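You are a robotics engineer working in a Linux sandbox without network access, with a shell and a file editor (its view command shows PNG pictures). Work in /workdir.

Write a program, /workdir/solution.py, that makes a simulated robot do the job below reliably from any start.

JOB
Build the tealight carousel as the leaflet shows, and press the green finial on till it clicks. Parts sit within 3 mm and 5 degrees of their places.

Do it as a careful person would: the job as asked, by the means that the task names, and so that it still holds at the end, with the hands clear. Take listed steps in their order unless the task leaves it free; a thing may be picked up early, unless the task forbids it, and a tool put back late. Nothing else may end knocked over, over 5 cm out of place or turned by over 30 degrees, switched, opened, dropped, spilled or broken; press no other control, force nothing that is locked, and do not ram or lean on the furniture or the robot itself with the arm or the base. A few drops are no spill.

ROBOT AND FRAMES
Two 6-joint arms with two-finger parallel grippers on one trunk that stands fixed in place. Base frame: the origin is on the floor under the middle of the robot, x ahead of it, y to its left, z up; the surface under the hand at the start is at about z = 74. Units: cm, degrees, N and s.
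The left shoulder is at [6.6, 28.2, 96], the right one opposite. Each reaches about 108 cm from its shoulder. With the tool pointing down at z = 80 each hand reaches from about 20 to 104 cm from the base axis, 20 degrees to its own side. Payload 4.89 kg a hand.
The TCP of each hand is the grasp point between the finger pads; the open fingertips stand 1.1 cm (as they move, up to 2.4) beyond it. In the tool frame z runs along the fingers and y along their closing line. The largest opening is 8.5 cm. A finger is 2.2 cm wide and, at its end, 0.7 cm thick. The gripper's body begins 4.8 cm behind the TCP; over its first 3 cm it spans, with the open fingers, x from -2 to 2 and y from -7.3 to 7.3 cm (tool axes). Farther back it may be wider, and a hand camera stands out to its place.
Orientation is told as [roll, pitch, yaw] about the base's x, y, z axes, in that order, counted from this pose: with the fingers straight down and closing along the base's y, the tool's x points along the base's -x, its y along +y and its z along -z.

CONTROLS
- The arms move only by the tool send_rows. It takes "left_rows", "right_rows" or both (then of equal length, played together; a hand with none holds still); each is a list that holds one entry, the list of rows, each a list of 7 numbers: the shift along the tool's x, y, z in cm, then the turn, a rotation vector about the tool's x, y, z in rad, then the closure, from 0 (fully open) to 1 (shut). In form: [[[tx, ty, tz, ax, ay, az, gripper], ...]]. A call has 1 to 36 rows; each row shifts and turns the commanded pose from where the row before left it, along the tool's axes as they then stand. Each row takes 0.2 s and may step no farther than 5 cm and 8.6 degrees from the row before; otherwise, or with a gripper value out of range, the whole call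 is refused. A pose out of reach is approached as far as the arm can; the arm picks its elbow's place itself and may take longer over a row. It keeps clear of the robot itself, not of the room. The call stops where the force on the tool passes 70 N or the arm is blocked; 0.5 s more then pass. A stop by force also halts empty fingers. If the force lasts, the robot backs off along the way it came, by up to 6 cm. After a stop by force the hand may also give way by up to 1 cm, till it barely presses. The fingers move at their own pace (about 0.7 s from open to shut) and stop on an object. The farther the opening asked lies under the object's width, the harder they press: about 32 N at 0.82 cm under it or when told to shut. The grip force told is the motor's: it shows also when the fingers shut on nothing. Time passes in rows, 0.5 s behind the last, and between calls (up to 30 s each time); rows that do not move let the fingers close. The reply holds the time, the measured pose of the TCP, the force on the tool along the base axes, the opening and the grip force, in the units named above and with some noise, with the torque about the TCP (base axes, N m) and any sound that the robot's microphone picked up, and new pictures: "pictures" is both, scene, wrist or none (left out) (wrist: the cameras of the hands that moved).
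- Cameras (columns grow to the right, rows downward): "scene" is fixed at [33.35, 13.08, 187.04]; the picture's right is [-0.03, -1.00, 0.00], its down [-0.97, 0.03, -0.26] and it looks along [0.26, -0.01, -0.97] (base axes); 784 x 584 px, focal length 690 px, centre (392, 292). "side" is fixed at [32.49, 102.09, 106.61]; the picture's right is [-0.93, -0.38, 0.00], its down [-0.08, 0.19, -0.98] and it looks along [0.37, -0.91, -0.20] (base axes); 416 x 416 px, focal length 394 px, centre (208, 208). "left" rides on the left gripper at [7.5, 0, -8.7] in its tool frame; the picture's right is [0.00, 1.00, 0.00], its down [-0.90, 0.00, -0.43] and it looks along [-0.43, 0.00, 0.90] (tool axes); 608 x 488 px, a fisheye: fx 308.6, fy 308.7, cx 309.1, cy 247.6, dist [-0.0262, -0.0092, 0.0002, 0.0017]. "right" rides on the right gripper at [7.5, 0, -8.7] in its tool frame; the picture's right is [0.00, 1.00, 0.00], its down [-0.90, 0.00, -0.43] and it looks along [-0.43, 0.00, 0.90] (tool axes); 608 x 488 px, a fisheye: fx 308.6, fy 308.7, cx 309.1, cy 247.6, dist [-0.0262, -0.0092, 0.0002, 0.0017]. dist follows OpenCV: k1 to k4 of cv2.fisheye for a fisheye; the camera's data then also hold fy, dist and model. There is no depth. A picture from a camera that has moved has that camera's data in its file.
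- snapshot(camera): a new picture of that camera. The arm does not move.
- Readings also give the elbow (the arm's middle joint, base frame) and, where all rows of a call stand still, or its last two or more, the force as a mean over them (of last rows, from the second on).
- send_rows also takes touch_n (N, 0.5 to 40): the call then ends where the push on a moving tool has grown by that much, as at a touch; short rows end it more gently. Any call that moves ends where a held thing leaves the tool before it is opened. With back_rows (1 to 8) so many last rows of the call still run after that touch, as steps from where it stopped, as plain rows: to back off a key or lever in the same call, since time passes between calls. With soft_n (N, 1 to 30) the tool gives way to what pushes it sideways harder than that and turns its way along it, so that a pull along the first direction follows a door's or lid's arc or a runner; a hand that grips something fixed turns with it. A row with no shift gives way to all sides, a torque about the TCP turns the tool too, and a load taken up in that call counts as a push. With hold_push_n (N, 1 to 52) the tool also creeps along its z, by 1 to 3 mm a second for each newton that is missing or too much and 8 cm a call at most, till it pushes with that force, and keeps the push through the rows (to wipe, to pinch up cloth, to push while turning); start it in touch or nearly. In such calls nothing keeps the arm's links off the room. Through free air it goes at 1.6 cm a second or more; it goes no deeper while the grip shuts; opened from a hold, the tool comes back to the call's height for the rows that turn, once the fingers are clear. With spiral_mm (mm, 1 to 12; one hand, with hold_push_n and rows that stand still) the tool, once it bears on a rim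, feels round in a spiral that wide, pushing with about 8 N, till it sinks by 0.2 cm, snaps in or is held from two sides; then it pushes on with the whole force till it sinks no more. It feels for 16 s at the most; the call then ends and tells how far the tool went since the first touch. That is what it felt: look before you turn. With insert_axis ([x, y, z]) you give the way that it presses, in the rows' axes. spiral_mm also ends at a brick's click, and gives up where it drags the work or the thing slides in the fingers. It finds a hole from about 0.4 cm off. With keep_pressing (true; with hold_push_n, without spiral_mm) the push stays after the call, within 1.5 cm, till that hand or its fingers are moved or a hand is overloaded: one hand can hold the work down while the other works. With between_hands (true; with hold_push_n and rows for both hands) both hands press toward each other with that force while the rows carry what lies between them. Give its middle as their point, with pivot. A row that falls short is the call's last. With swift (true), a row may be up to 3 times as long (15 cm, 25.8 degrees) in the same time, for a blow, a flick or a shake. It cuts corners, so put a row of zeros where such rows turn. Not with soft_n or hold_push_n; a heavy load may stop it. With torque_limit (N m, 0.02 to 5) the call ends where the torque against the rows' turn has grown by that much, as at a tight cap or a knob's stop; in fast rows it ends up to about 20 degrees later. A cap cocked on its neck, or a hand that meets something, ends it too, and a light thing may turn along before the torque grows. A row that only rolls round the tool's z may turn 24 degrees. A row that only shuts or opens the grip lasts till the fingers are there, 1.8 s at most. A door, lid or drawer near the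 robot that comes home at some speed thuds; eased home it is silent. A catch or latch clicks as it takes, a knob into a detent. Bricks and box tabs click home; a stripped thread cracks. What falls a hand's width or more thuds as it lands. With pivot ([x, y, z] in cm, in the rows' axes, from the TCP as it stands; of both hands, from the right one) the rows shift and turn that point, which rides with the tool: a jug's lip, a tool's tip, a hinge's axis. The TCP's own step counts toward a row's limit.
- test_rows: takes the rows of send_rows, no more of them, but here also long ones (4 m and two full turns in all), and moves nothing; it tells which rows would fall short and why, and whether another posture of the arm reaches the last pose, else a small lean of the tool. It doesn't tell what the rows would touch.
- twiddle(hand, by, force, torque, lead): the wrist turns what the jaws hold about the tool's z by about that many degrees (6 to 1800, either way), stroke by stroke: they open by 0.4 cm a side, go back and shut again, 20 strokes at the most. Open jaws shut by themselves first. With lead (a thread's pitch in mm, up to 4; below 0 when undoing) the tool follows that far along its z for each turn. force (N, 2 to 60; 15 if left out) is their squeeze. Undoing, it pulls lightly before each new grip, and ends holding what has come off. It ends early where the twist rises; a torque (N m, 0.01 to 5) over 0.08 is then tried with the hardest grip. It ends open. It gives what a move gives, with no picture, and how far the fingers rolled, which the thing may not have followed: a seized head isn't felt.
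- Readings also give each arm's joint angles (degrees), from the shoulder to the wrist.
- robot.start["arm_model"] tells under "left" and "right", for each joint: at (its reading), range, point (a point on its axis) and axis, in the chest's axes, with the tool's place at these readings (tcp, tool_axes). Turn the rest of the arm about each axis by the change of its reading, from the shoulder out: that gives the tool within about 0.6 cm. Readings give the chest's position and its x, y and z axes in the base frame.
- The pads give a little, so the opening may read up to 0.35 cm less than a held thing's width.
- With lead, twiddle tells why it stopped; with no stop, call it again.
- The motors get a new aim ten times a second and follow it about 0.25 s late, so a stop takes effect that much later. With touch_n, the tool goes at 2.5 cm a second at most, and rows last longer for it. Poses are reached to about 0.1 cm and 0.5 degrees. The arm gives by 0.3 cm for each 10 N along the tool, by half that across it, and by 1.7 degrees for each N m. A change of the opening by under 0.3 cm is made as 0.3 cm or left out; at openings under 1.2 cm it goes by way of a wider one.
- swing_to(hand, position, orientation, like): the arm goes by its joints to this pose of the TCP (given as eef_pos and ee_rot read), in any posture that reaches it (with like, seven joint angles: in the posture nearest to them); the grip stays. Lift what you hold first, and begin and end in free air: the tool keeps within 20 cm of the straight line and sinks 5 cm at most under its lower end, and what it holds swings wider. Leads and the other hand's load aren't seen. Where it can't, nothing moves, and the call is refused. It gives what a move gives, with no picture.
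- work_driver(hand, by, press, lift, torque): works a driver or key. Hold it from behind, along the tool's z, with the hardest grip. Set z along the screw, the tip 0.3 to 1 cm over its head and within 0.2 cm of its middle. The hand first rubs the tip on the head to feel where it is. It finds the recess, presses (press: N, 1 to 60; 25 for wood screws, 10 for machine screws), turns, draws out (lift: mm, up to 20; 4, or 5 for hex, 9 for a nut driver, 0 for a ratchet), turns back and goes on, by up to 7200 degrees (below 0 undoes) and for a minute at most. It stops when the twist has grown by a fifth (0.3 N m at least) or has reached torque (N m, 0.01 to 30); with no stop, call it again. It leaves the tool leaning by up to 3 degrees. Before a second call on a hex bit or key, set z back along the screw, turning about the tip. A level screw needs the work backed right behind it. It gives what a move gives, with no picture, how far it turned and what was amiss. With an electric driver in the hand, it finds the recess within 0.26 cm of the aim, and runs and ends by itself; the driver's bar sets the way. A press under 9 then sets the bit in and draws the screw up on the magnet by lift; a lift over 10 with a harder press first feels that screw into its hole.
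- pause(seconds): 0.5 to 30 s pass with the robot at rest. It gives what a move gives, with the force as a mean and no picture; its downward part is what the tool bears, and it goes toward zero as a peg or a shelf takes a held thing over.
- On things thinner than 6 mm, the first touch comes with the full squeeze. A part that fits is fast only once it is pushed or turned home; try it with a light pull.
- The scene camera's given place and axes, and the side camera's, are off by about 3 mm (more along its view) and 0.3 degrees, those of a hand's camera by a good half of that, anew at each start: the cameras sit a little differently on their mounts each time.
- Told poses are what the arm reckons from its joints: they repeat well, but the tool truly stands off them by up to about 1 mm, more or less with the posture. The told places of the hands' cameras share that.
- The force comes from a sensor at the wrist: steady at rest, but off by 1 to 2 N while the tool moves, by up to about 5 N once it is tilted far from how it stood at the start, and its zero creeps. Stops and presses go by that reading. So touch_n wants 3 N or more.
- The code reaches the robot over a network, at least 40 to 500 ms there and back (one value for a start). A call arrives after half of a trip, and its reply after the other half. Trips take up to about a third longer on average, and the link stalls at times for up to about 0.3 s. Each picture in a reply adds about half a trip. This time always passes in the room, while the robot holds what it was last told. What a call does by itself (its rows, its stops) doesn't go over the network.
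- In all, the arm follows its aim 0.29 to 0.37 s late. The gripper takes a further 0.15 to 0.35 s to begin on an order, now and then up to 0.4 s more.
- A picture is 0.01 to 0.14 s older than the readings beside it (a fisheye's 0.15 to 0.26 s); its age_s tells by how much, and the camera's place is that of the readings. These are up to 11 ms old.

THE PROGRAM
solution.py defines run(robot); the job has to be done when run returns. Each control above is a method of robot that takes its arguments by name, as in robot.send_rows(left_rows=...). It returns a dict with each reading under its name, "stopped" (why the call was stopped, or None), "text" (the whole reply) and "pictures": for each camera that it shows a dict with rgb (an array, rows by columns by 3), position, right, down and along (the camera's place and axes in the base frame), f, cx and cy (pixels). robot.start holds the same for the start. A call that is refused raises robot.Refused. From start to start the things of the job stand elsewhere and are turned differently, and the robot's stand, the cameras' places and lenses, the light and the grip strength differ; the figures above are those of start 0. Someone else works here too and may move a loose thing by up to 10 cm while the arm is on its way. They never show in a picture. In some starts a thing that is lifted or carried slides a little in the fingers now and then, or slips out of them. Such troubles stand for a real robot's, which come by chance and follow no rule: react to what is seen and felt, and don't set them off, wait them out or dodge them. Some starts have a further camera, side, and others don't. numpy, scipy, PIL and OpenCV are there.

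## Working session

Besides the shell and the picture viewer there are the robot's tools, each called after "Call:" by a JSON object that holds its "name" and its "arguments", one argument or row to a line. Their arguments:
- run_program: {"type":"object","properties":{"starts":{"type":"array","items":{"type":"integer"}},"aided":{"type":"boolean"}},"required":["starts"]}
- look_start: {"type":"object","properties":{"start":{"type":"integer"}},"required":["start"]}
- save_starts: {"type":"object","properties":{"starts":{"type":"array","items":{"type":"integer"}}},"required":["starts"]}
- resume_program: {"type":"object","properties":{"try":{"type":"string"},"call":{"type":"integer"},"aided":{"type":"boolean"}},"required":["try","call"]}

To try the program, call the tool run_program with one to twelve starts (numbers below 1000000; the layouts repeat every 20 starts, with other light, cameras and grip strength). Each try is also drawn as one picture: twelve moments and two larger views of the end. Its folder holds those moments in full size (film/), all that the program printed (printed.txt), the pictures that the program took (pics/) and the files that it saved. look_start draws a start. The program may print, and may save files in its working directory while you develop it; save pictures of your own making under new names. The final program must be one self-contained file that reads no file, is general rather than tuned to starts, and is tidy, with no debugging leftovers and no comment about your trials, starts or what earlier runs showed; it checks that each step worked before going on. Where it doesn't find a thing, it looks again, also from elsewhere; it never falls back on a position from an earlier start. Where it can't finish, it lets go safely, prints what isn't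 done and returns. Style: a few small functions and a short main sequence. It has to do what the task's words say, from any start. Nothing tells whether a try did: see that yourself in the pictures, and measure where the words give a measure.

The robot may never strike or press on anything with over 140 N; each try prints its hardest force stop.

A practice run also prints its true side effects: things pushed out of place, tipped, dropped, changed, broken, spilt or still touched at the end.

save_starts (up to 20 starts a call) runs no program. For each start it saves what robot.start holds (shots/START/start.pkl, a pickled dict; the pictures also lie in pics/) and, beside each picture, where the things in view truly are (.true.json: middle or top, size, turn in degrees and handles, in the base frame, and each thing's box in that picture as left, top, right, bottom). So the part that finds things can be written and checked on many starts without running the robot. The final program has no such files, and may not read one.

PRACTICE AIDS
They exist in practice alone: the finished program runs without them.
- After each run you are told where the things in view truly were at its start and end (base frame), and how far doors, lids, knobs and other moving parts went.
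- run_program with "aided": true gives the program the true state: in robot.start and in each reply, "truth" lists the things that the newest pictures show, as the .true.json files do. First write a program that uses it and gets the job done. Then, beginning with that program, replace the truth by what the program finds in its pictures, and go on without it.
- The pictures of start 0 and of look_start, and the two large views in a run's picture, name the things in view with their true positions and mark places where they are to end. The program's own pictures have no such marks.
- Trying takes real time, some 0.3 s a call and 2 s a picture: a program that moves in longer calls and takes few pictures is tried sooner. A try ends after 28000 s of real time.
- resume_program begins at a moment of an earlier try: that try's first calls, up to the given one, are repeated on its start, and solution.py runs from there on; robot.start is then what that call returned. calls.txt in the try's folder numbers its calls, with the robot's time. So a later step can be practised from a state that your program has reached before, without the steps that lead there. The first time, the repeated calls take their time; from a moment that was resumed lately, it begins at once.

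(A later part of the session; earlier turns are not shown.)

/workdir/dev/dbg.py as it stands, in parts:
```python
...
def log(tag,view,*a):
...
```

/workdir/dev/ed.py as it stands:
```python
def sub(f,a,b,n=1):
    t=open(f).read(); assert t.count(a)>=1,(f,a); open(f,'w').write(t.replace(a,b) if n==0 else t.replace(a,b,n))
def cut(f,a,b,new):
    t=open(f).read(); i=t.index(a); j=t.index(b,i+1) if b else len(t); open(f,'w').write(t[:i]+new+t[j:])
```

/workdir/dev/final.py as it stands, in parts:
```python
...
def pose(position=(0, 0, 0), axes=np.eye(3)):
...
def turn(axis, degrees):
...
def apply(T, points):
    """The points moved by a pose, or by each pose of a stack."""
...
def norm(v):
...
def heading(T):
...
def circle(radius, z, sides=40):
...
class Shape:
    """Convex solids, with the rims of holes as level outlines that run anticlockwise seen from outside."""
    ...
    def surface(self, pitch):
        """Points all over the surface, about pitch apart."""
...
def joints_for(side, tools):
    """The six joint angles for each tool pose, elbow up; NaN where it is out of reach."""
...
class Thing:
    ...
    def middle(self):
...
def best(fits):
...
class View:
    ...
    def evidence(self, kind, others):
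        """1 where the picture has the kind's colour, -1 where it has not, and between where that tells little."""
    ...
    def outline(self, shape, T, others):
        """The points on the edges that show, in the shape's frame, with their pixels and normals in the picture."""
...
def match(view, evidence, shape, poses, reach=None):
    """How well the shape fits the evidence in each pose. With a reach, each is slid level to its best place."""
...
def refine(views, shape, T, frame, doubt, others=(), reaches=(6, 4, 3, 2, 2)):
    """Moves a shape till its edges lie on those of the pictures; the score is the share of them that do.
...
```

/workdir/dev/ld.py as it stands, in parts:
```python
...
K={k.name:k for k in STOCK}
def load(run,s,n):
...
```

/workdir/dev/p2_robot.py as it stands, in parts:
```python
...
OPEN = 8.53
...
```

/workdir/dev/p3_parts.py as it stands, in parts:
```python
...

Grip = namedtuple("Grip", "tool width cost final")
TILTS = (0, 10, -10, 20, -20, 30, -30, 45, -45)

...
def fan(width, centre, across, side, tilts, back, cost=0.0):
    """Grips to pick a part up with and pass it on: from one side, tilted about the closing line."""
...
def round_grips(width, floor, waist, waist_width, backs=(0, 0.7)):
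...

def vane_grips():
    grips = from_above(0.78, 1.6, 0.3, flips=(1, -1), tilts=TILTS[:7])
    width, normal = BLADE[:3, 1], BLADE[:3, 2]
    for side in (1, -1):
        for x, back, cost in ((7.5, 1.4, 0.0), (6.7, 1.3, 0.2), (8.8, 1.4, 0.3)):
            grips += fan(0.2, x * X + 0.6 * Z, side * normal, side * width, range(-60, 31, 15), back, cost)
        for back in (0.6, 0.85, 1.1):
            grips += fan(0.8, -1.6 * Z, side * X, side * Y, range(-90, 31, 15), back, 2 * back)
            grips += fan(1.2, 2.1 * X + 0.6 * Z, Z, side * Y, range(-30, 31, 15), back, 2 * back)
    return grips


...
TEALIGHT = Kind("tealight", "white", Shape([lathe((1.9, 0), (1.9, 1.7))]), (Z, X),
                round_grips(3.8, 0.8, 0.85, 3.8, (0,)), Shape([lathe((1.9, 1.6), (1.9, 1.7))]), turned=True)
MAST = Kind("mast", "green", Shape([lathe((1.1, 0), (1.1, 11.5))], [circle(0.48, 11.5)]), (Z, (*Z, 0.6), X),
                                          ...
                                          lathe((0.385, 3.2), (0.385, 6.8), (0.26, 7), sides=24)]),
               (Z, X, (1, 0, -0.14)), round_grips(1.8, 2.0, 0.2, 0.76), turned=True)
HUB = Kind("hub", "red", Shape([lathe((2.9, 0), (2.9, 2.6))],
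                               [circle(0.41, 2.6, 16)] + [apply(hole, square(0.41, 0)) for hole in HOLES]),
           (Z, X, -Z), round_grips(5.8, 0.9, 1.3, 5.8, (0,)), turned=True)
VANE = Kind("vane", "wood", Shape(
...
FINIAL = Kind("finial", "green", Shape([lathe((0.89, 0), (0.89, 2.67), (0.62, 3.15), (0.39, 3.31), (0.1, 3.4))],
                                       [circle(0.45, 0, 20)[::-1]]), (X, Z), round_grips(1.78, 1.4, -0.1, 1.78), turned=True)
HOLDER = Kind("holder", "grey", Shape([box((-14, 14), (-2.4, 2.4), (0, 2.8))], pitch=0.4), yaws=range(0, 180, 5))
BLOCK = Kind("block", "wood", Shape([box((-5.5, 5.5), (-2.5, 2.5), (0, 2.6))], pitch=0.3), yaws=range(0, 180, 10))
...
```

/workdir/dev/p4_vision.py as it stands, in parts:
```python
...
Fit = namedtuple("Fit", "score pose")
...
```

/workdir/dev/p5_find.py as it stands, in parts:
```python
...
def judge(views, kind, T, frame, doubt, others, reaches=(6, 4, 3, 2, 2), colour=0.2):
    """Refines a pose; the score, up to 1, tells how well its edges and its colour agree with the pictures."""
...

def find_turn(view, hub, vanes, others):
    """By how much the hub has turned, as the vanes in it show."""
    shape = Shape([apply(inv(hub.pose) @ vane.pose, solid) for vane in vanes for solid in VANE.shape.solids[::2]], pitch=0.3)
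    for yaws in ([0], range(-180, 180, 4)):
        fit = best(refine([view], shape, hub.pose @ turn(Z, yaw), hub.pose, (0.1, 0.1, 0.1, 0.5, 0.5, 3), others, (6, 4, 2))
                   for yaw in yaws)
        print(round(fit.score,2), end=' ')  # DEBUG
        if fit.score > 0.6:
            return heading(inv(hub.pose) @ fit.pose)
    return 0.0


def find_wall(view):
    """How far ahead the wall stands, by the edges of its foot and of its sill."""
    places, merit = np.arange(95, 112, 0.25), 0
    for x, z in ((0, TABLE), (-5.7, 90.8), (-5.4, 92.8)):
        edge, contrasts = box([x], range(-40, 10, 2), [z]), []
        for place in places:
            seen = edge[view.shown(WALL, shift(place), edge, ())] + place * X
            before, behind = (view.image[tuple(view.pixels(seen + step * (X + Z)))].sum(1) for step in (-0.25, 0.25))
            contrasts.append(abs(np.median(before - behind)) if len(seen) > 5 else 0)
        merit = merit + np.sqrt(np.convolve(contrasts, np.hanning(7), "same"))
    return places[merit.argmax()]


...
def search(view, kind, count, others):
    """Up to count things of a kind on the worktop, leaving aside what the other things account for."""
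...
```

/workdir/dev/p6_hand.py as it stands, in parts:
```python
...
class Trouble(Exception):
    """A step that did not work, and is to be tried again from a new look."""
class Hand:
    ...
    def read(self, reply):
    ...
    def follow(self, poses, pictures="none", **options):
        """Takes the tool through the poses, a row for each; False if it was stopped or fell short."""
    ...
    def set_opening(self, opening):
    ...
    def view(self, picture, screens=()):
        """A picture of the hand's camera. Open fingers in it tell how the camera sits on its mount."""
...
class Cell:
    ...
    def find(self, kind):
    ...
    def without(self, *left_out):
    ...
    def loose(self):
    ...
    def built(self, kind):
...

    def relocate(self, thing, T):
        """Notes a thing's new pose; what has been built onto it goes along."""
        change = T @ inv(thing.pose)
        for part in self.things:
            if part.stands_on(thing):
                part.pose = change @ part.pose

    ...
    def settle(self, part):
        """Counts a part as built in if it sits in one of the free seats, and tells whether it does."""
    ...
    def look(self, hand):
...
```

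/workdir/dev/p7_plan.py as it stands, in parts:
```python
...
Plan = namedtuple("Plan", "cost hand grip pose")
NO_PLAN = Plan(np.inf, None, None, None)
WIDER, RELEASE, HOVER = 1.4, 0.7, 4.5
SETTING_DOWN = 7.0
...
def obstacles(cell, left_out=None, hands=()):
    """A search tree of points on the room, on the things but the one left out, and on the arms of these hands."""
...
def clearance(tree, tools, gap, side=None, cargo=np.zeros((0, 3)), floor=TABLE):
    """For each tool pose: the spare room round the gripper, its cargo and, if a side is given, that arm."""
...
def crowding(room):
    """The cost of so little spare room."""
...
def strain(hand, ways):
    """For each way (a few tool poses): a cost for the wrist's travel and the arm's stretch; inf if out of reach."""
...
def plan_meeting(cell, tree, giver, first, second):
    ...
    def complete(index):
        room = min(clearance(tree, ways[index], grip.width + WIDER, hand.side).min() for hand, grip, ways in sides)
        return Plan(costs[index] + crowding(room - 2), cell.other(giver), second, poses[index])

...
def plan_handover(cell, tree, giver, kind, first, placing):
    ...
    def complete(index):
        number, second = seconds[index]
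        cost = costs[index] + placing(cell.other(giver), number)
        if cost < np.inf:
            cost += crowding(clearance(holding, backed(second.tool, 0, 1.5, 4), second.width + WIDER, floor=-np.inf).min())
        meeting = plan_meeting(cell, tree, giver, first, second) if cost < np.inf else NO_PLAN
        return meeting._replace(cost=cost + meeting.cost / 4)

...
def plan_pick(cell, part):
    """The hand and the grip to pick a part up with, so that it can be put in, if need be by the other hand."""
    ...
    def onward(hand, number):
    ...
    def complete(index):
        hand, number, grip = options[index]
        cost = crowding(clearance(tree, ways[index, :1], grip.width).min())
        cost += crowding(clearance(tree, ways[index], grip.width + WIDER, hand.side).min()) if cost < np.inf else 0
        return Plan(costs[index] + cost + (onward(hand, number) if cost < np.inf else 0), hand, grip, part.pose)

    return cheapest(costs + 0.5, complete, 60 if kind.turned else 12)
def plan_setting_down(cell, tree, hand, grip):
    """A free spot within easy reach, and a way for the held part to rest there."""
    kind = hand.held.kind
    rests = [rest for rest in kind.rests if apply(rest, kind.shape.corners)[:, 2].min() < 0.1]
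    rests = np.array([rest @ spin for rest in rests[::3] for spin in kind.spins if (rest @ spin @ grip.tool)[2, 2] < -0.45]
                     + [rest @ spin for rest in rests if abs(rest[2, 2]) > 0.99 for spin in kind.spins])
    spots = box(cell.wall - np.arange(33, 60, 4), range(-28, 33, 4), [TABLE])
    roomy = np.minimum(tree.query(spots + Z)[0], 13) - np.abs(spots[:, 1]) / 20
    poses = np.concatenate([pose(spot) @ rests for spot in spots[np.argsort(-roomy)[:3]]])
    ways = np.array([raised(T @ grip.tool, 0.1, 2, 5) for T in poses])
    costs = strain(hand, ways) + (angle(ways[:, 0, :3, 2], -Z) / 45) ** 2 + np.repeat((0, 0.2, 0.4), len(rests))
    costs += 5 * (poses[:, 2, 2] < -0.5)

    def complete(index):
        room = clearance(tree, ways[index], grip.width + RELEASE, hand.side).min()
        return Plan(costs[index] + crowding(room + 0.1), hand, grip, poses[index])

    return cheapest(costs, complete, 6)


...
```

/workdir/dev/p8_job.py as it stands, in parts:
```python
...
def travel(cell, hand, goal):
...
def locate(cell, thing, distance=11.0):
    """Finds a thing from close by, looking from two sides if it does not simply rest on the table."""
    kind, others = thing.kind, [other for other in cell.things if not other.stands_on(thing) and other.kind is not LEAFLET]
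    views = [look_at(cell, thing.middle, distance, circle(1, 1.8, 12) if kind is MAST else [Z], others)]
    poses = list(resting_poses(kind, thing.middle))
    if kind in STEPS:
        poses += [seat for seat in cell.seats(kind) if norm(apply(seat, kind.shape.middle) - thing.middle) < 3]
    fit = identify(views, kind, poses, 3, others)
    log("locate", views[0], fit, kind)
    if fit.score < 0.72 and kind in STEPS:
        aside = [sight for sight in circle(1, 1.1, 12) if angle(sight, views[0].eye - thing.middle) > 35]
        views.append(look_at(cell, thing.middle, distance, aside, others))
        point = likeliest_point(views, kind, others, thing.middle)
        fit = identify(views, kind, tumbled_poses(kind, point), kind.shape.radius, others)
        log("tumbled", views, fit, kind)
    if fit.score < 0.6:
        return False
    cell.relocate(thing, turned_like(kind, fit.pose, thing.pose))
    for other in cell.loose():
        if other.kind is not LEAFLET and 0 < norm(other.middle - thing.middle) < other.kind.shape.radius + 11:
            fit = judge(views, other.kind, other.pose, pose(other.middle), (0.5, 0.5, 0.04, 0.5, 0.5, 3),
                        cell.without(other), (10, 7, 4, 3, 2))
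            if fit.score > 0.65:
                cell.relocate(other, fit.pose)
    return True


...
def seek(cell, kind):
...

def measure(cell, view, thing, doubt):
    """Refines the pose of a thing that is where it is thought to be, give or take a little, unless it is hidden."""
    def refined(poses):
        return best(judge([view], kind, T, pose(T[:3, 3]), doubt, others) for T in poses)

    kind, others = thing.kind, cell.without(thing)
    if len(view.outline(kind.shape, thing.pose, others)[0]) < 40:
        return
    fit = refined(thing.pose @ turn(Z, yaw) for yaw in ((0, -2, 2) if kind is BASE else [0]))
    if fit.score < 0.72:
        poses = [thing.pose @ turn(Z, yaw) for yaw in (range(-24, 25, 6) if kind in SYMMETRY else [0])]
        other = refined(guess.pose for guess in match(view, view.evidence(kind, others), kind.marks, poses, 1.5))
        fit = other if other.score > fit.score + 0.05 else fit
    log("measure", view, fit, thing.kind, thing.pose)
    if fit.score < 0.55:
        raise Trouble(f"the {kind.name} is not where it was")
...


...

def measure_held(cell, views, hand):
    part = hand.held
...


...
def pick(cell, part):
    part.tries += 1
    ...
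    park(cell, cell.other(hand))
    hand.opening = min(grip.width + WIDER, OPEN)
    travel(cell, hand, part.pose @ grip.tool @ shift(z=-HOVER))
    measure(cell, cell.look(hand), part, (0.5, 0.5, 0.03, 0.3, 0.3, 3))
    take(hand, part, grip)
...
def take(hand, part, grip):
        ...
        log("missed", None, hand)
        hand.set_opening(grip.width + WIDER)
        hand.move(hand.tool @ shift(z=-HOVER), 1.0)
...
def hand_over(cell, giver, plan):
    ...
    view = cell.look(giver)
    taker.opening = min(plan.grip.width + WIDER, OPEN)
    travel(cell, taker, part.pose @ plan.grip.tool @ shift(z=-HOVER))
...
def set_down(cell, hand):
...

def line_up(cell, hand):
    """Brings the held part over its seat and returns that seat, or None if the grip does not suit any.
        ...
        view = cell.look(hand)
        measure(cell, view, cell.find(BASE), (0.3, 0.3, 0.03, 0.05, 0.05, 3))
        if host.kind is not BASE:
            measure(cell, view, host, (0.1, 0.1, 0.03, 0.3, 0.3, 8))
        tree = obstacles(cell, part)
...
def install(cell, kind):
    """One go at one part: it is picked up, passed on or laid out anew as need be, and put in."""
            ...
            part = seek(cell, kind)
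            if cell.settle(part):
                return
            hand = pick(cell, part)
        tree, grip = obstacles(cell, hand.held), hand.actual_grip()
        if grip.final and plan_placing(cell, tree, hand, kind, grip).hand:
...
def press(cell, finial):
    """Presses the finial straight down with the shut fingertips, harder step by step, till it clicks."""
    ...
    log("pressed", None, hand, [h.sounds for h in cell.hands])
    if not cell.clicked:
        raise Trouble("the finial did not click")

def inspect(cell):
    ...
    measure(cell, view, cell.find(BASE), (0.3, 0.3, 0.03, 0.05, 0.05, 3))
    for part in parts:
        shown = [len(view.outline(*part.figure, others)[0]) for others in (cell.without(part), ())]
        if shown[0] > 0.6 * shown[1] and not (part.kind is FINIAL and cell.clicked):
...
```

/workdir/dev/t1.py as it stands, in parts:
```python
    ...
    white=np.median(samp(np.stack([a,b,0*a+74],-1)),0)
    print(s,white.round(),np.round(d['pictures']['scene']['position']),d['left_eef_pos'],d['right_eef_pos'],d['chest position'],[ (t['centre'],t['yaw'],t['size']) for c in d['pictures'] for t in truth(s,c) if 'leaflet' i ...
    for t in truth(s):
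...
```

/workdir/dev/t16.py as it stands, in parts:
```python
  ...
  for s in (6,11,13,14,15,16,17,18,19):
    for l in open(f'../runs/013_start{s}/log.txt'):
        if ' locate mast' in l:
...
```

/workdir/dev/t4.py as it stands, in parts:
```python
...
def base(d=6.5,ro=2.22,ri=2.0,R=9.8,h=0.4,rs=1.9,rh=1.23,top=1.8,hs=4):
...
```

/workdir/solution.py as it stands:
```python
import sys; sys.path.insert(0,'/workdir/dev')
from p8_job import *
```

```bash
cd /workdir/dev; python - <<'E'
from ed import *
cut('p5_find.py','def find_turn(view','def find_wall(view):','''def find_turn(view, hub, vanes, others):
    """By how much the hub has turned, as the vanes in it show in a view of them all."""
    shape = Shape([apply(inv(hub.pose) @ vane.pose, solid) for vane in vanes for solid in VANE.shape.solids[::2]], pitch=0.3)
    fits = [Fit(score - abs(yaw) / 2000, T) for yaw in range(-180, 180, 4) for score, T in
            [refine([view], shape, hub.pose @ turn(Z, yaw), hub.pose, (0.1, 0.1, 0.1, 0.5, 0.5, 3), others, (6, 4, 2))]]
    return heading(inv(hub.pose) @ best(fits).pose) if best(fits).score > 0.5 else 0.0


''')
cut('p8_job.py','def measure(cell, view, thing, doubt):','def measure_held(','''def measure(cell, view, thing, sideways, height, tilt):
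    """Refines the pose of a thing that is where it is thought to be, with so much doubt, unless it is hidden."""
    def refined(poses):
        return best(judge([view], kind, T, pose(T[:3, 3]), (sideways, sideways, height, tilt, tilt, spin), others) for T in poses)

    kind, others = thing.kind, cell.without(thing)
    spin = 3 if kind is not HUB else 8 if len(cell.built(VANE)) < 6 else 0.1  # Only open holes show the hub's turn.
    if len(view.outline(kind.shape, thing.pose, others)[0]) < 40:
        return
    fit = refined(thing.pose @ turn(Z, yaw) for yaw in ((0, -2, 2) if kind is BASE else [0]))
    if fit.score < 0.72:
        poses = [thing.pose @ turn(Z, yaw) for yaw in (range(-24, 25, 6) if kind in SYMMETRY and spin > 1 else [0])]
        other = refined(guess.pose for guess in match(view, view.evidence(kind, others), kind.marks, poses, 1.5))
        fit = other if other.score > fit.score + 0.05 else fit
    log("measure", view, fit, thing.kind, thing.pose)
    if fit.score < 0.55:
        raise Trouble(f"the {kind.name} is not where it was")
    cell.relocate(thing, fit.pose)


def check_seating(cell, view, part, height, tilt):
    part.host = None
    measure(cell, view, part, 0.1, height, tilt)
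    if not cell.settle(part):
        raise Trouble(f"the {part.kind.name} does not sit right")


''')
sub('p8_job.py','measure(cell, cell.look(hand), part, (0.5, 0.5, 0.03, 0.3, 0.3, 3))','measure(cell, cell.look(hand), part, 0.5, 0.03, 0.3)')
sub('p8_job.py','measure(cell, view, cell.find(BASE), (0.3, 0.3, 0.03, 0.05, 0.05, 3))','measure(cell, view, cell.find(BASE), 0.3, 0.03, 0.05)',0)
sub('p8_job.py','measure(cell, view, host, (0.1, 0.1, 0.03, 0.3, 0.3, 8))','measure(cell, view, host, 0.1, 0.03, 0.3)')
sub('p8_job.py','''    for part in parts:
        shown =''','''    if vanes := cell.built(VANE):
        hub = cell.find(HUB)
        cell.relocate(hub, hub.pose @ turn(Z, find_turn(view, hub, vanes, cell.without(*vanes))))
    for part in parts:
        shown =''')
sub('p8_job.py','if fit.score < 0.72 and kind in STEPS:','if fit.score < (0.65 if kind is MAST else 0.75) and kind in STEPS:')
E
python - <<'E'
import json,numpy as np
for s in range(20):
    tr=json.load(open(f'/workdir/shots/{s}/pics/000_scene.true.json'))['things']
    b=[np.array(t['centre']) for t in tr if t['name']=='carousel base']
    if not b: print(s,'no base'); continue
    d=lambda n:sorted(round(float(np.linalg.norm((np.array(t['centre'])-b[0])[:2])),0) for t in tr if t['name'].endswith(n))
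    print(s,b[0][:2],'finial',d('finial'),'vanes',d('vane')[:3],end='; ')
E
cat tp.py
```

```text
0 [63.8  7.8] finial [28.0] vanes [19.0, 24.0, 30.0]; 1 [84.  -1.9] finial [33.0] vanes [19.0, 25.0, 30.0]; 2 [49.5  5.5] finial [16.0] vanes [26.0, 32.0, 33.0]; 3 [71.5 13. ] finial [21.0] vanes [19.0, 22.0, 24.0]; 4 [66.1 15.7] finial [39.0] vanes [17.0, 25.0, 29.0]; 5 [66.3  2.5] finial [17.0] vanes [19.0, 21.0, 24.0]; 6 [69.1 15.9] finial [40.0] vanes [28.0, 29.0, 33.0]; 7 [60.  10.6] finial [26.0] vanes [30.0, 31.0, 37.0]; 8 [67.5 15.6] finial [19.0] vanes [18.0, 21.0, 27.0]; 9 [76.5  8.4] finial [21.0] vanes [27.0, 31.0, 34.0]; 10 [65.2  8.8] finial [20.0] vanes [24.0, 31.0, 35.0]; 11 [66.3 18.7] finial [23.0] vanes [20.0, 32.0, 40.0]; 12 [61.7  8.5] finial [32.0] vanes [22.0, 30.0, 32.0]; 13 [65.  11.2] finial [22.0] vanes [18.0, 27.0, 28.0]; 14 [67.9 13.5] finial [50.0] vanes [19.0, 22.0, 24.0]; 15 [65.9 15.3] finial [35.0] vanes [18.0, 31.0, 33.0]; 16 [72.9  3.5] finial [15.0] vanes [18.0, 19.0, 20.0]; 17 [62.7 10.7] finial [23.0] vanes [26.0, 30.0, 32.0]; 18 [69.7  8.2] finial [52.0] vanes [21.0, 22.0, 26.0]; 19 [62.9  8.5] finial [20.0] vanes [19.0, 21.0, 21.0]; """offline planner check on the scene-derived layouts"""
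from p7_plan import *
from tv import cam, screens
import pickle, sys, time, os
np.set_printoptions(precision=1,suppress=True,linewidth=200)
class Fake:
    def __init__(s,d): s.start=d
def layout(s):
    d=pickle.load(open(f'../shots/{s}/start.pkl','rb')); cell=Cell(Fake(d))
    f=f'/tmp/lay{s}.pkl'
    if not os.path.exists(f):
        p=d['pictures']['scene']; v=View(p,cam(p),screens(d)); th=[]
        for k,n in STOCK.items(): th+=search(v,k,n,th)
        pickle.dump([(t.kind.name,t.pose) for t in th],open(f,'wb'))
    K={k.name:k for k in STOCK}
    cell.things=[Thing(K[n],T) for n,T in pickle.load(open(f,'rb'))]
    for h in cell.hands: h.tool=h.home; h.joints=joints_for(h.side,h.home)[0]
    return cell
if __name__=='__main__':
  for s in map(int,sys.argv[1:]):
    cell=layout(s); line=f'{s}:'; t0=time.time()
    for kind in STEPS:
        if not cell.find(kind): cell.things.append(Thing(kind,shift(40,-5,74))); line+=' (fake)'
        line+=' '+kind.name[:3]
        for part in [t for t in cell.things if t.kind is kind]:
            p=plan_pick(cell,part); tree=obstacles(cell,part)
            if p.hand is None: line+=f' NONE{part.middle}'; seat=cell.seats(kind)[0]
            else:
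                tilt=angle((part.pose@p.grip.tool)[:3,2],-Z)
                line+=f' {p.hand.name[0]}{p.cost:.0f}/{tilt:.0f}'+('' if p.grip.width==kind.grips[0].width or p.grip.width==.2 else 'p')
                q=plan_placing(cell,tree,p.hand,kind,p.grip) if p.grip.final else NO_PLAN
                if q.hand is None:
                    h=plan_handover(cell,tree,p.hand,kind,p.grip,placing_costs(cell,tree,kind)); line+="h" if h.cost<8 else "DOWN"; q=plan_placing(cell,tree,h.hand,kind,h.grip) if h.hand else Plan(0,None,kind.grips[0],cell.seats(kind)[0])
                seat=q.pose; t=angle((seat@q.grip.tool)[:3,2],-Z)
                if t>3: line+=f'>{t:.0f}'
            part.pose=seat; part.host=cell.find(STEPS[kind].host)
    print(line,f'{time.time()-t0:.0f}s',[len(h.calibrations) for h in cell.hands],flush=True)
```

```bash
cd /workdir/dev; cat > t17.py <<'E'
"""reachability of dropped parts near the built carousel"""
from ld import *
import sys,time
kind=K[sys.argv[1]]; rng=np.random.default_rng(1); out=[]
for s in map(int,sys.argv[3:]):
    n=int([l for l in open(f'../runs/013_start{s}/log.txt') if ' locate '+kind.name in l][-1].split()[0])
    cell,view,hand=load(13,s,n)
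    for h in cell.hands: h.tool=h.home; h.joints=joints_for(h.side,h.home)[0]
    part=[t for t in cell.loose() if t.kind is kind][0]; base=cell.find(BASE); tree=obstacles(cell,part); res=[]; t0=time.time()
    while len(res)<int(sys.argv[2]):
        r,a=rng.uniform(3,17),rng.uniform(0,360); rest=kind.rests[rng.integers(len(kind.rests))]
        T=pose(base.pose[:3,3]+apply(turn(Z,a),r*X)+Z*1.8*(r<9.5))@rest
        pts=apply(T,kind.shape.surface(.3)); pts=pts[pts[:,2]>pts[:,2].min()+.45]
        if tree.query(pts)[0].min()<.4 or apply(rest,kind.shape.corners)[:,2].min()>.1: continue
        part.pose=T; p=plan_pick(cell,part); res.append(f'{r:.0f}@{a:.0f}:'+(f'{p.cost:.0f}' if p.hand else 'NONE'))
    print(s,base.middle[:2],cell.wall,' '.join(sorted(res,key=lambda x:float(x.split('@')[0]))),f'{time.time()-t0:.0f}s',flush=True)
E
export OMP_NUM_THREADS=1; (timeout 550 python t17.py finial 24 13 16 > /tmp/a.txt &  timeout 550 python t17.py vane 16 13 16 > /tmp/b.txt; wait); cat /tmp/a.txt /tmp/b.txt
```

```text
13 [65.   11.18] 100.0 6@94:NONE 7@3:NONE 7@77:NONE 8@261:9 12@307:9 12@88:NONE 12@155:8 12@292:8 12@164:9 13@195:8 13@283:8 13@301:9 14@194:8 14@109:8 14@101:8 14@221:8 14@347:NONE 14@251:9 14@285:8 15@170:8 15@319:8 16@112:7 17@346:NONE 17@88:NONE 10s
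16 [72.95  3.48] 109.5 4@176:NONE 5@182:NONE 6@356:NONE 7@360:NONE 8@351:NONE 12@205:9 13@180:9 13@68:NONE 13@188:8 13@159:9 13@217:9 13@99:8 14@215:9 14@106:9 14@130:9 14@227:10 14@10:NONE 14@90:NONE 14@191:8 15@45:8 15@218:9 16@6:10 17@145:8 17@103:7 9s
13 [65.01 11.08] 100.0 7@77:NONE 8@161:4 9@298:NONE 9@22:NONE 13@188:12 13@159:3 14@109:15 14@101:7 14@347:NONE 14@191:12 16@112:5 16@6:15 17@346:NONE 17@88:8 17@145:4 17@103:7 4s
16 [72.84  3.51] 109.5 11@94:6 12@12:12 13@99:7 13@158:7 14@231:9 14@320:NONE 15@151:7 15@20:10 15@18:NONE 16@343:8 16@234:6 16@346:4 16@95:6 17@232:15 17@146:12 17@61:NONE 3s
```

```bash
cd /workdir/dev; python - <<'E'
from ed import *
sub('t17.py',"""        part.pose=T; p=plan_pick(cell,part); res.append(f'{r:.0f}@{a:.0f}:'+(f'{p.cost:.0f}' if p.hand else 'NONE'))""",
"""        part.pose=T; keep=list(cell.things); k=0
        while not (p:=plan_pick(cell,part)).hand and cell.built(VANE):
            cell.things.remove(min(cell.built(VANE),key=lambda v:norm(v.middle-part.middle))); k+=1
        cell.things=keep; res.append(f'{r:.0f}@{a:.0f}:'+(f'{k}' if p.hand else 'NONE'))""")
sub('t17.py',"rng.uniform(3,17)","rng.uniform(3,13.5 if kind is FINIAL else 17)")
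E
export OMP_NUM_THREADS=1; (timeout 550 python t17.py finial 30 13 16 > /tmp/a.txt &  timeout 550 python t17.py vane 24 13 16 > /tmp/b.txt; wait); cat /tmp/a.txt /tmp/b.txt
```

```text
13 [65.   11.18] 100.0 4@182:NONE 5@356:NONE 5@9:NONE 6@3:NONE 6@77:NONE 6@360:NONE 7@261:NONE 7@351:1 8@184:0 8@6:1 9@10:NONE 9@12:1 9@94:0 9@12:1 11@227:NONE 12@170:0 12@45:0 12@218:0 12@151:0 13@112:0 13@346:1 13@14:NONE 13@88:1 13@145:0 13@103:0 13@6:1 13@343:1 13@8:0 13@232:0 13@126:0 50s
16 [72.95  3.48] 109.5 5@357:NONE 6@102:NONE 6@178:NONE 6@92:1 7@9:NONE 7@175:NONE 7@193:NONE 8@172:0 8@13:NONE 8@94:0 9@348:0 9@280:0 9@284:0 11@299:NONE 11@98:NONE 11@320:NONE 12@269:NONE 12@18:NONE 12@80:NONE 12@151:0 13@234:0 13@71:NONE 13@146:0 13@346:0 13@61:0 13@95:0 13@325:0 13@314:0 13@348:NONE 13@325:1 49s
13 [65.01 11.08] 100.0 7@77:NONE 8@161:0 9@298:3 9@22:2 11@94:0 12@12:1 13@188:0 13@159:0 13@99:NONE 14@109:0 14@101:0 14@347:2 14@191:0 15@151:0 16@112:0 16@6:0 16@343:2 16@234:0 17@346:2 17@88:0 17@145:0 17@103:0 17@232:0 17@146:0 12s
16 [72.84  3.51] 109.5 9@9:0 9@193:0 9@247:0 13@158:0 13@155:0 14@231:0 14@320:1 14@78:0 14@321:0 14@88:0 15@18:3 15@151:0 15@108:0 15@156:0 15@53:0 16@346:0 16@95:0 16@325:NONE 16@348:0 16@325:0 16@98:0 16@130:0 17@61:NONE 17@132:0 8s
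```

```bash
cd /workdir/dev; python - <<'E'
import glob,re
for f in sorted(glob.glob('../runs/01[023]_start*/log.txt')):
    L=open(f).read().split('\n'); b=[l for l in L if 'locate base' in l][0]; b=[float(x) for x in b.split('(')[1].split(')')[0].split()]
    for i,l in enumerate(L):
        if 'slipped' in l:
            kind,hand=re.search(r'the (\w+) slipped out of the (\w+)',l).groups()
            at=[float(x) for x in re.search(hand+r' t=.*? at \[(.*?)\]',l).group(1).split()]
            nxt=next((x for x in L[i:] if re.search(r'(locate|tumbled) '+kind+r' 0\.[6-9]',x)),'')
            m=re.search(r'\((.*?)\) yaw \S+ tilt (\S+)',nxt); p=[float(x) for x in m.group(1).split()] if m else [0,0,0]
            print(f.split('/')[2][1:].replace('start',''),kind,f'z{at[2]:.0f} r{((at[0]-b[0])**2+(at[1]-b[1])**2)**.5:.0f} -> r{((p[0]-b[0])**2+(p[1]-b[1])**2)**.5:.0f} went {((p[0]-at[0])**2+(p[1]-at[1])**2)**.5:.0f} tilt {m and m.group(2)}',end='; ')
E
```

```text
10_3 tealight z92 r18 -> r33 went 16 tilt 0.1; 10_3 vane z97 r24 -> r17 went 27 tilt 90.1; 10_3 vane z85 r22 -> r27 went 8 tilt 167.6; 10_5 vane z82 r22 -> r25 went 16 tilt 89.9; 10_6 tealight z93 r3 -> r24 went 21 tilt 0.3; 12_11 tealight z81 r25 -> r33 went 41 tilt 0.1; 12_11 tealight z92 r26 -> r30 went 6 tilt 0.8; 12_11 hub z80 r23 -> r23 went 0 tilt 0.0; 12_11 vane z101 r38 -> r33 went 7 tilt 90.4; 12_11 vane z82 r51 -> r54 went 7 tilt 90.2; 12_6 tealight z80 r16 -> r71 went 68 tilt None; 13_11 tealight z83 r14 -> r20 went 5 tilt 0.0; 13_11 vane z81 r23 -> r23 went 0 tilt 90.4; 13_15 vane z82 r51 -> r48 went 6 tilt 90.0; 13_15 finial z96 r31 -> r44 went 13 tilt 89.8; 13_16 spindle z81 r19 -> r19 went 1 tilt 0.3; 13_16 vane z83 r32 -> r35 went 4 tilt 90.0; 13_18 tealight z81 r18 -> r23 went 8 tilt 0.0; 13_18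 tealight z92 r18 -> r30 went 18 tilt 0.1; 13_18 finial z98 r22 -> r22 went 16 tilt 89.9; 13_6 tealight z81 r20 -> r26 went 28 tilt 0.0; 13_6 tealight z82 r16 -> r28 went 22 tilt 0.2; 
```

```bash
cd /workdir/dev; python - <<'E'
from ed import *
sub('p3_parts.py','''Grip = namedtuple("Grip", "tool width cost final")
''','''# The tool's pose on the part, the part's width there, a cost, whether the part can be put in so, and how much wider
# the fingers stand on their way to it.
Grip = namedtuple("Grip", "tool width cost final spare", defaults=[1.4])
''')
sub('p3_parts.py','''def vane_grips():''','''def end_grips(length):
    """Grips from end to end, for a round part that lies too close beside something."""
    return sum((fan(length, length / 2 * Z + aside * Y, Z, X, [0], 0.4, 1) for aside in (0, 0.5, -0.5)), [])


def vane_grips():''')
sub('p3_parts.py','round_grips(3.8, 0.8, 0.85, 3.8, (0,)), Shape','round_grips(3.8, 0.8, 0.85, 3.8, (0,)) + end_grips(1.7), Shape')
sub('p3_parts.py','round_grips(1.8, 2.0, 0.2, 0.76), turned','round_grips(1.8, 2.0, 0.2, 0.76) + end_grips(7.0), turned')
sub('p3_parts.py','round_grips(5.8, 0.9, 1.3, 5.8, (0,)), turned','round_grips(5.8, 0.9, 1.3, 5.8, (0,)) + end_grips(2.6), turned')
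sub('p3_parts.py','''[circle(0.45, 0, 20)[::-1]]), (X, Z), round_grips(1.78, 1.4, -0.1, 1.78), turned=True)''','''[circle(0.45, 0, 20)[::-1]]),
              (X, Z), round_grips(1.78, 1.4, -0.1, 1.78) + end_grips(3.4), turned=True)''')
sub('p7_plan.py','WIDER, RELEASE, HOVER = 1.4, 0.7, 4.5','RELEASE, HOVER = 0.7, 4.5')
sub('p7_plan.py','clearance(tree, ways[index], grip.width + WIDER, hand.side).min() for hand, grip, ways','clearance(tree, ways[index], grip.width + grip.spare, hand.side).min() for hand, grip, ways')
sub('p7_plan.py','second.width + WIDER, floor','second.width + second.spare, floor')
sub('p7_plan.py','''        cost = crowding(clearance(tree, ways[index, :1], grip.width).min())
        cost += crowding(clearance(tree, ways[index], grip.width + WIDER, hand.side).min()) if cost < np.inf else 0
        return Plan(costs[index] + cost + (onward(hand, number) if cost < np.inf else 0), hand, grip, part.pose)
''','''        room = clearance(tree, ways[index, :1], grip.width)[0]
        for spare, penalty in ((grip.spare, 0), (0.6, 3)) if room > 0 else ():
            cost = penalty + crowding(room) + crowding(clearance(tree, ways[index], grip.width + spare, hand.side).min())
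            if cost < np.inf:
                return Plan(costs[index] + cost + onward(hand, number), hand, grip._replace(spare=spare), part.pose)
        return NO_PLAN
''')
sub('p8_job.py','hand.opening = min(grip.width + WIDER, OPEN)','hand.opening = min(grip.width + grip.spare, OPEN)')
sub('p8_job.py','hand.set_opening(grip.width + WIDER)','hand.set_opening(grip.width + grip.spare)')
sub('p8_job.py','taker.opening = min(plan.grip.width + WIDER, OPEN)','taker.opening = min(plan.grip.width + plan.grip.spare, OPEN)')
E
grep -n WIDER p*.py
export OMP_NUM_THREADS=1; (timeout 550 python t17.py finial 30 13 16 > /tmp/a.txt &  timeout 550 python t17.py vane 24 13 16 > /tmp/b.txt; wait); cat /tmp/a.txt /tmp/b.txt
```

```text
13 [65.   11.18] 100.0 4@182:NONE 5@356:NONE 5@9:NONE 6@3:NONE 6@77:NONE 6@360:NONE 7@261:3 7@351:1 8@184:0 8@6:1 9@10:NONE 9@12:0 9@94:0 9@12:1 11@227:0 12@170:0 12@45:0 12@218:0 12@151:0 13@112:0 13@346:1 13@14:1 13@88:0 13@145:0 13@103:0 13@6:1 13@343:1 13@8:0 13@232:0 13@126:0 54s
16 [72.95  3.48] 109.5 5@357:NONE 6@102:NONE 6@178:NONE 6@92:1 7@9:1 7@175:0 7@193:2 8@172:0 8@13:NONE 8@94:0 9@348:0 9@280:0 9@284:0 11@299:2 11@98:1 11@320:1 12@269:NONE 12@18:1 12@80:0 12@151:0 13@234:0 13@71:1 13@146:0 13@346:0 13@61:0 13@95:0 13@325:0 13@314:0 13@348:1 13@325:0 42s
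13 [65.01 11.08] 100.0 7@77:NONE 8@161:0 9@298:3 9@22:2 11@94:0 12@12:1 13@188:0 13@159:0 13@99:0 14@109:0 14@101:0 14@347:2 14@191:0 15@151:0 16@112:0 16@6:0 16@343:2 16@234:0 17@346:1 17@88:0 17@145:0 17@103:0 17@232:0 17@146:0 11s
16 [72.84  3.51] 109.5 9@9:0 9@193:0 9@247:0 13@158:0 13@155:0 14@231:0 14@320:1 14@78:0 14@321:0 14@88:0 15@18:3 15@151:0 15@108:0 15@156:0 15@53:0 16@346:0 16@95:0 16@325:0 16@348:0 16@325:0 16@98:0 16@130:0 17@61:NONE 17@132:0 8s
```

```bash
cd /workdir/dev; python - <<'E'
from ed import *
sub('p8_job.py','''def line_up(cell, hand):''','''def under_rotor(cell, part):
    return norm((part.middle - cell.find(BASE).middle)[:2]) < 17.5 and part.tries < 5


def uncover(cell, part):
    """Takes out vanes that hang over a part, till a hand can get at it."""
    for vane in sorted(cell.built(VANE), key=lambda vane: norm(vane.middle - part.middle))[:3]:
        if under_rotor(cell, part) and not plan_pick(cell, part).hand:
            vane.host = None
            set_down(cell, pick(cell, vane))


def line_up(cell, hand):''')
sub('p8_job.py','''            if cell.settle(part):
                return
            hand = pick(cell, part)
''','''            if not cell.settle(part):
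                uncover(cell, part)
            if part.host or cell.next_kind() is not kind:
                return
            hand = pick(cell, part)
''')
cut('p8_job.py','''    for kind in STEPS:
        while len(cell.built(kind))''','    if not cell.clicked:\n        press(','''    while kind := cell.next_kind():
        if kind is VANE and cell.find(FINIAL) in cell.loose() and under_rotor(cell, cell.find(FINIAL)):
            set_down(cell, pick(cell, seek(cell, FINIAL)))
        else:
            install(cell, kind)
        for hand in cell.hands:
            hand.whim = 0.0
''')
sub('p6_hand.py','''    def relocate(self, thing, T):''','''    def next_kind(self):
        return next((kind for kind in STEPS if len(self.built(kind)) < STOCK[kind]), None)

    def relocate(self, thing, T):''')
sub('p7_plan.py','''    roomy = np.minimum(tree.query(spots + Z)[0], 13) - np.abs(spots[:, 1]) / 20
''','''    roomy = np.minimum(tree.query(spots + Z)[0], 13) - np.abs(spots[:, 1]) / 20
    roomy += np.minimum(norm(spots - cell.find(BASE).pose[:3, 3]), 22)
''')
E
cat > drop.py <<'E'
"""forces drops, to practise the recovery"""
from p8_job import *
import p8_job as J, os, re
ORIG=J.line_up
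# start -> list of (kind, number built, how, arg)
exec(open('/workdir/dev/drops.txt').read())
TODO=[]
def line_up(cell,hand):
    part=hand.held
    for job in TODO:
        name,count,how,arg=job
        if part.kind.name==name and len(cell.built(part.kind))==count:
            TODO.remove(job); base=cell.find(BASE); tree=obstacles(cell,part)
            if how=='tilt':
                spots=box(cell.wall-np.arange(37,60,4),range(-24,29,4),[TABLE]); spot=spots[np.argmax(tree.query(spots+Z)[0])]
                Ts=[pose(spot+Z*arg[1])@turn(Z,y)@turn(Y,arg[0])@turn(Z,s)@pose(-part.kind.shape.middle) for y in range(0,360,30) for s in range(0,360,30)]
            else:
                where=np.r_[base.middle[:2]+arg[:2],TABLE+arg[2]]
                Ts=[pose(where)@turn(Y,arg[3])@turn(Z,y)@pose(-part.kind.shape.middle) for y in ([arg[4]] if len(arg)>4 else range(0,360,30))]
            tools=np.array(Ts)@inv(hand.grip); cost=strain(hand,tools[:,None]); room=clearance(tree,tools,hand.width+2,hand.side)
            cost=np.where(room>.3,cost,np.inf)
            if not np.isfinite(cost.min()): log('NODROP',None,job); print('no drop',job); break
            travel(cell,hand,tools[cost.argmin()]); hand.held=None; hand.set_opening(hand.width+2); hand.follow([hand.tool]*8)
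            log('DROP',None,job); raise Trouble(f'forced drop {name}')
    return ORIG(cell,hand)
J.line_up=line_up
RUN=J.run
def run(robot):
    import pickle,glob
    s=min(range(20),key=lambda s:norm(np.array(pickle.load(open(f'/workdir/shots/{s}/start.pkl','rb'))['left_eef_pos'])-robot.start['left_eef_pos']))
    TODO[:]=DROPS.get(s,[]); print('layout',s,os.getcwd()[-14:])
    RUN(robot)
E
cat > drops.txt <<'E'
DROPS={13:[('tealight',0,'tilt',(170,9))],
 17:[('tealight',0,'tilt',(90,6))],
 19:[('mast',0,'at',(-5,1,12,15)),('hub',0,'tilt',(175,10))],
 14:[('spindle',0,'at',(-3,1,17,10)),('hub',0,'at',(-5,0,24,0)),('finial',0,'at',(4,3,24,0))],
 2:[('hub',0,'tilt',(90,6)),('vane',5,'at',(-3,2,25,0))],
 16:[('tealight',3,'at',(-4,3,8,10)),('vane',3,'at',(5,0,25,0))]}
E
python - <<'E'
import pickle,numpy as np
P=np.array([pickle.load(open(f'/workdir/shots/{s}/start.pkl','rb'))['left_eef_pos'] for s in range(20)])
print((np.linalg.norm(P[:,None]-P[None],axis=2)+np.eye(20)*99).min())
E
printf "import sys; sys.path.insert(0,'/workdir/dev')\nfrom drop import run\n" > ../solution.py; cd ..; python -c "import solution"
```

```text
1.2659383871263286
```

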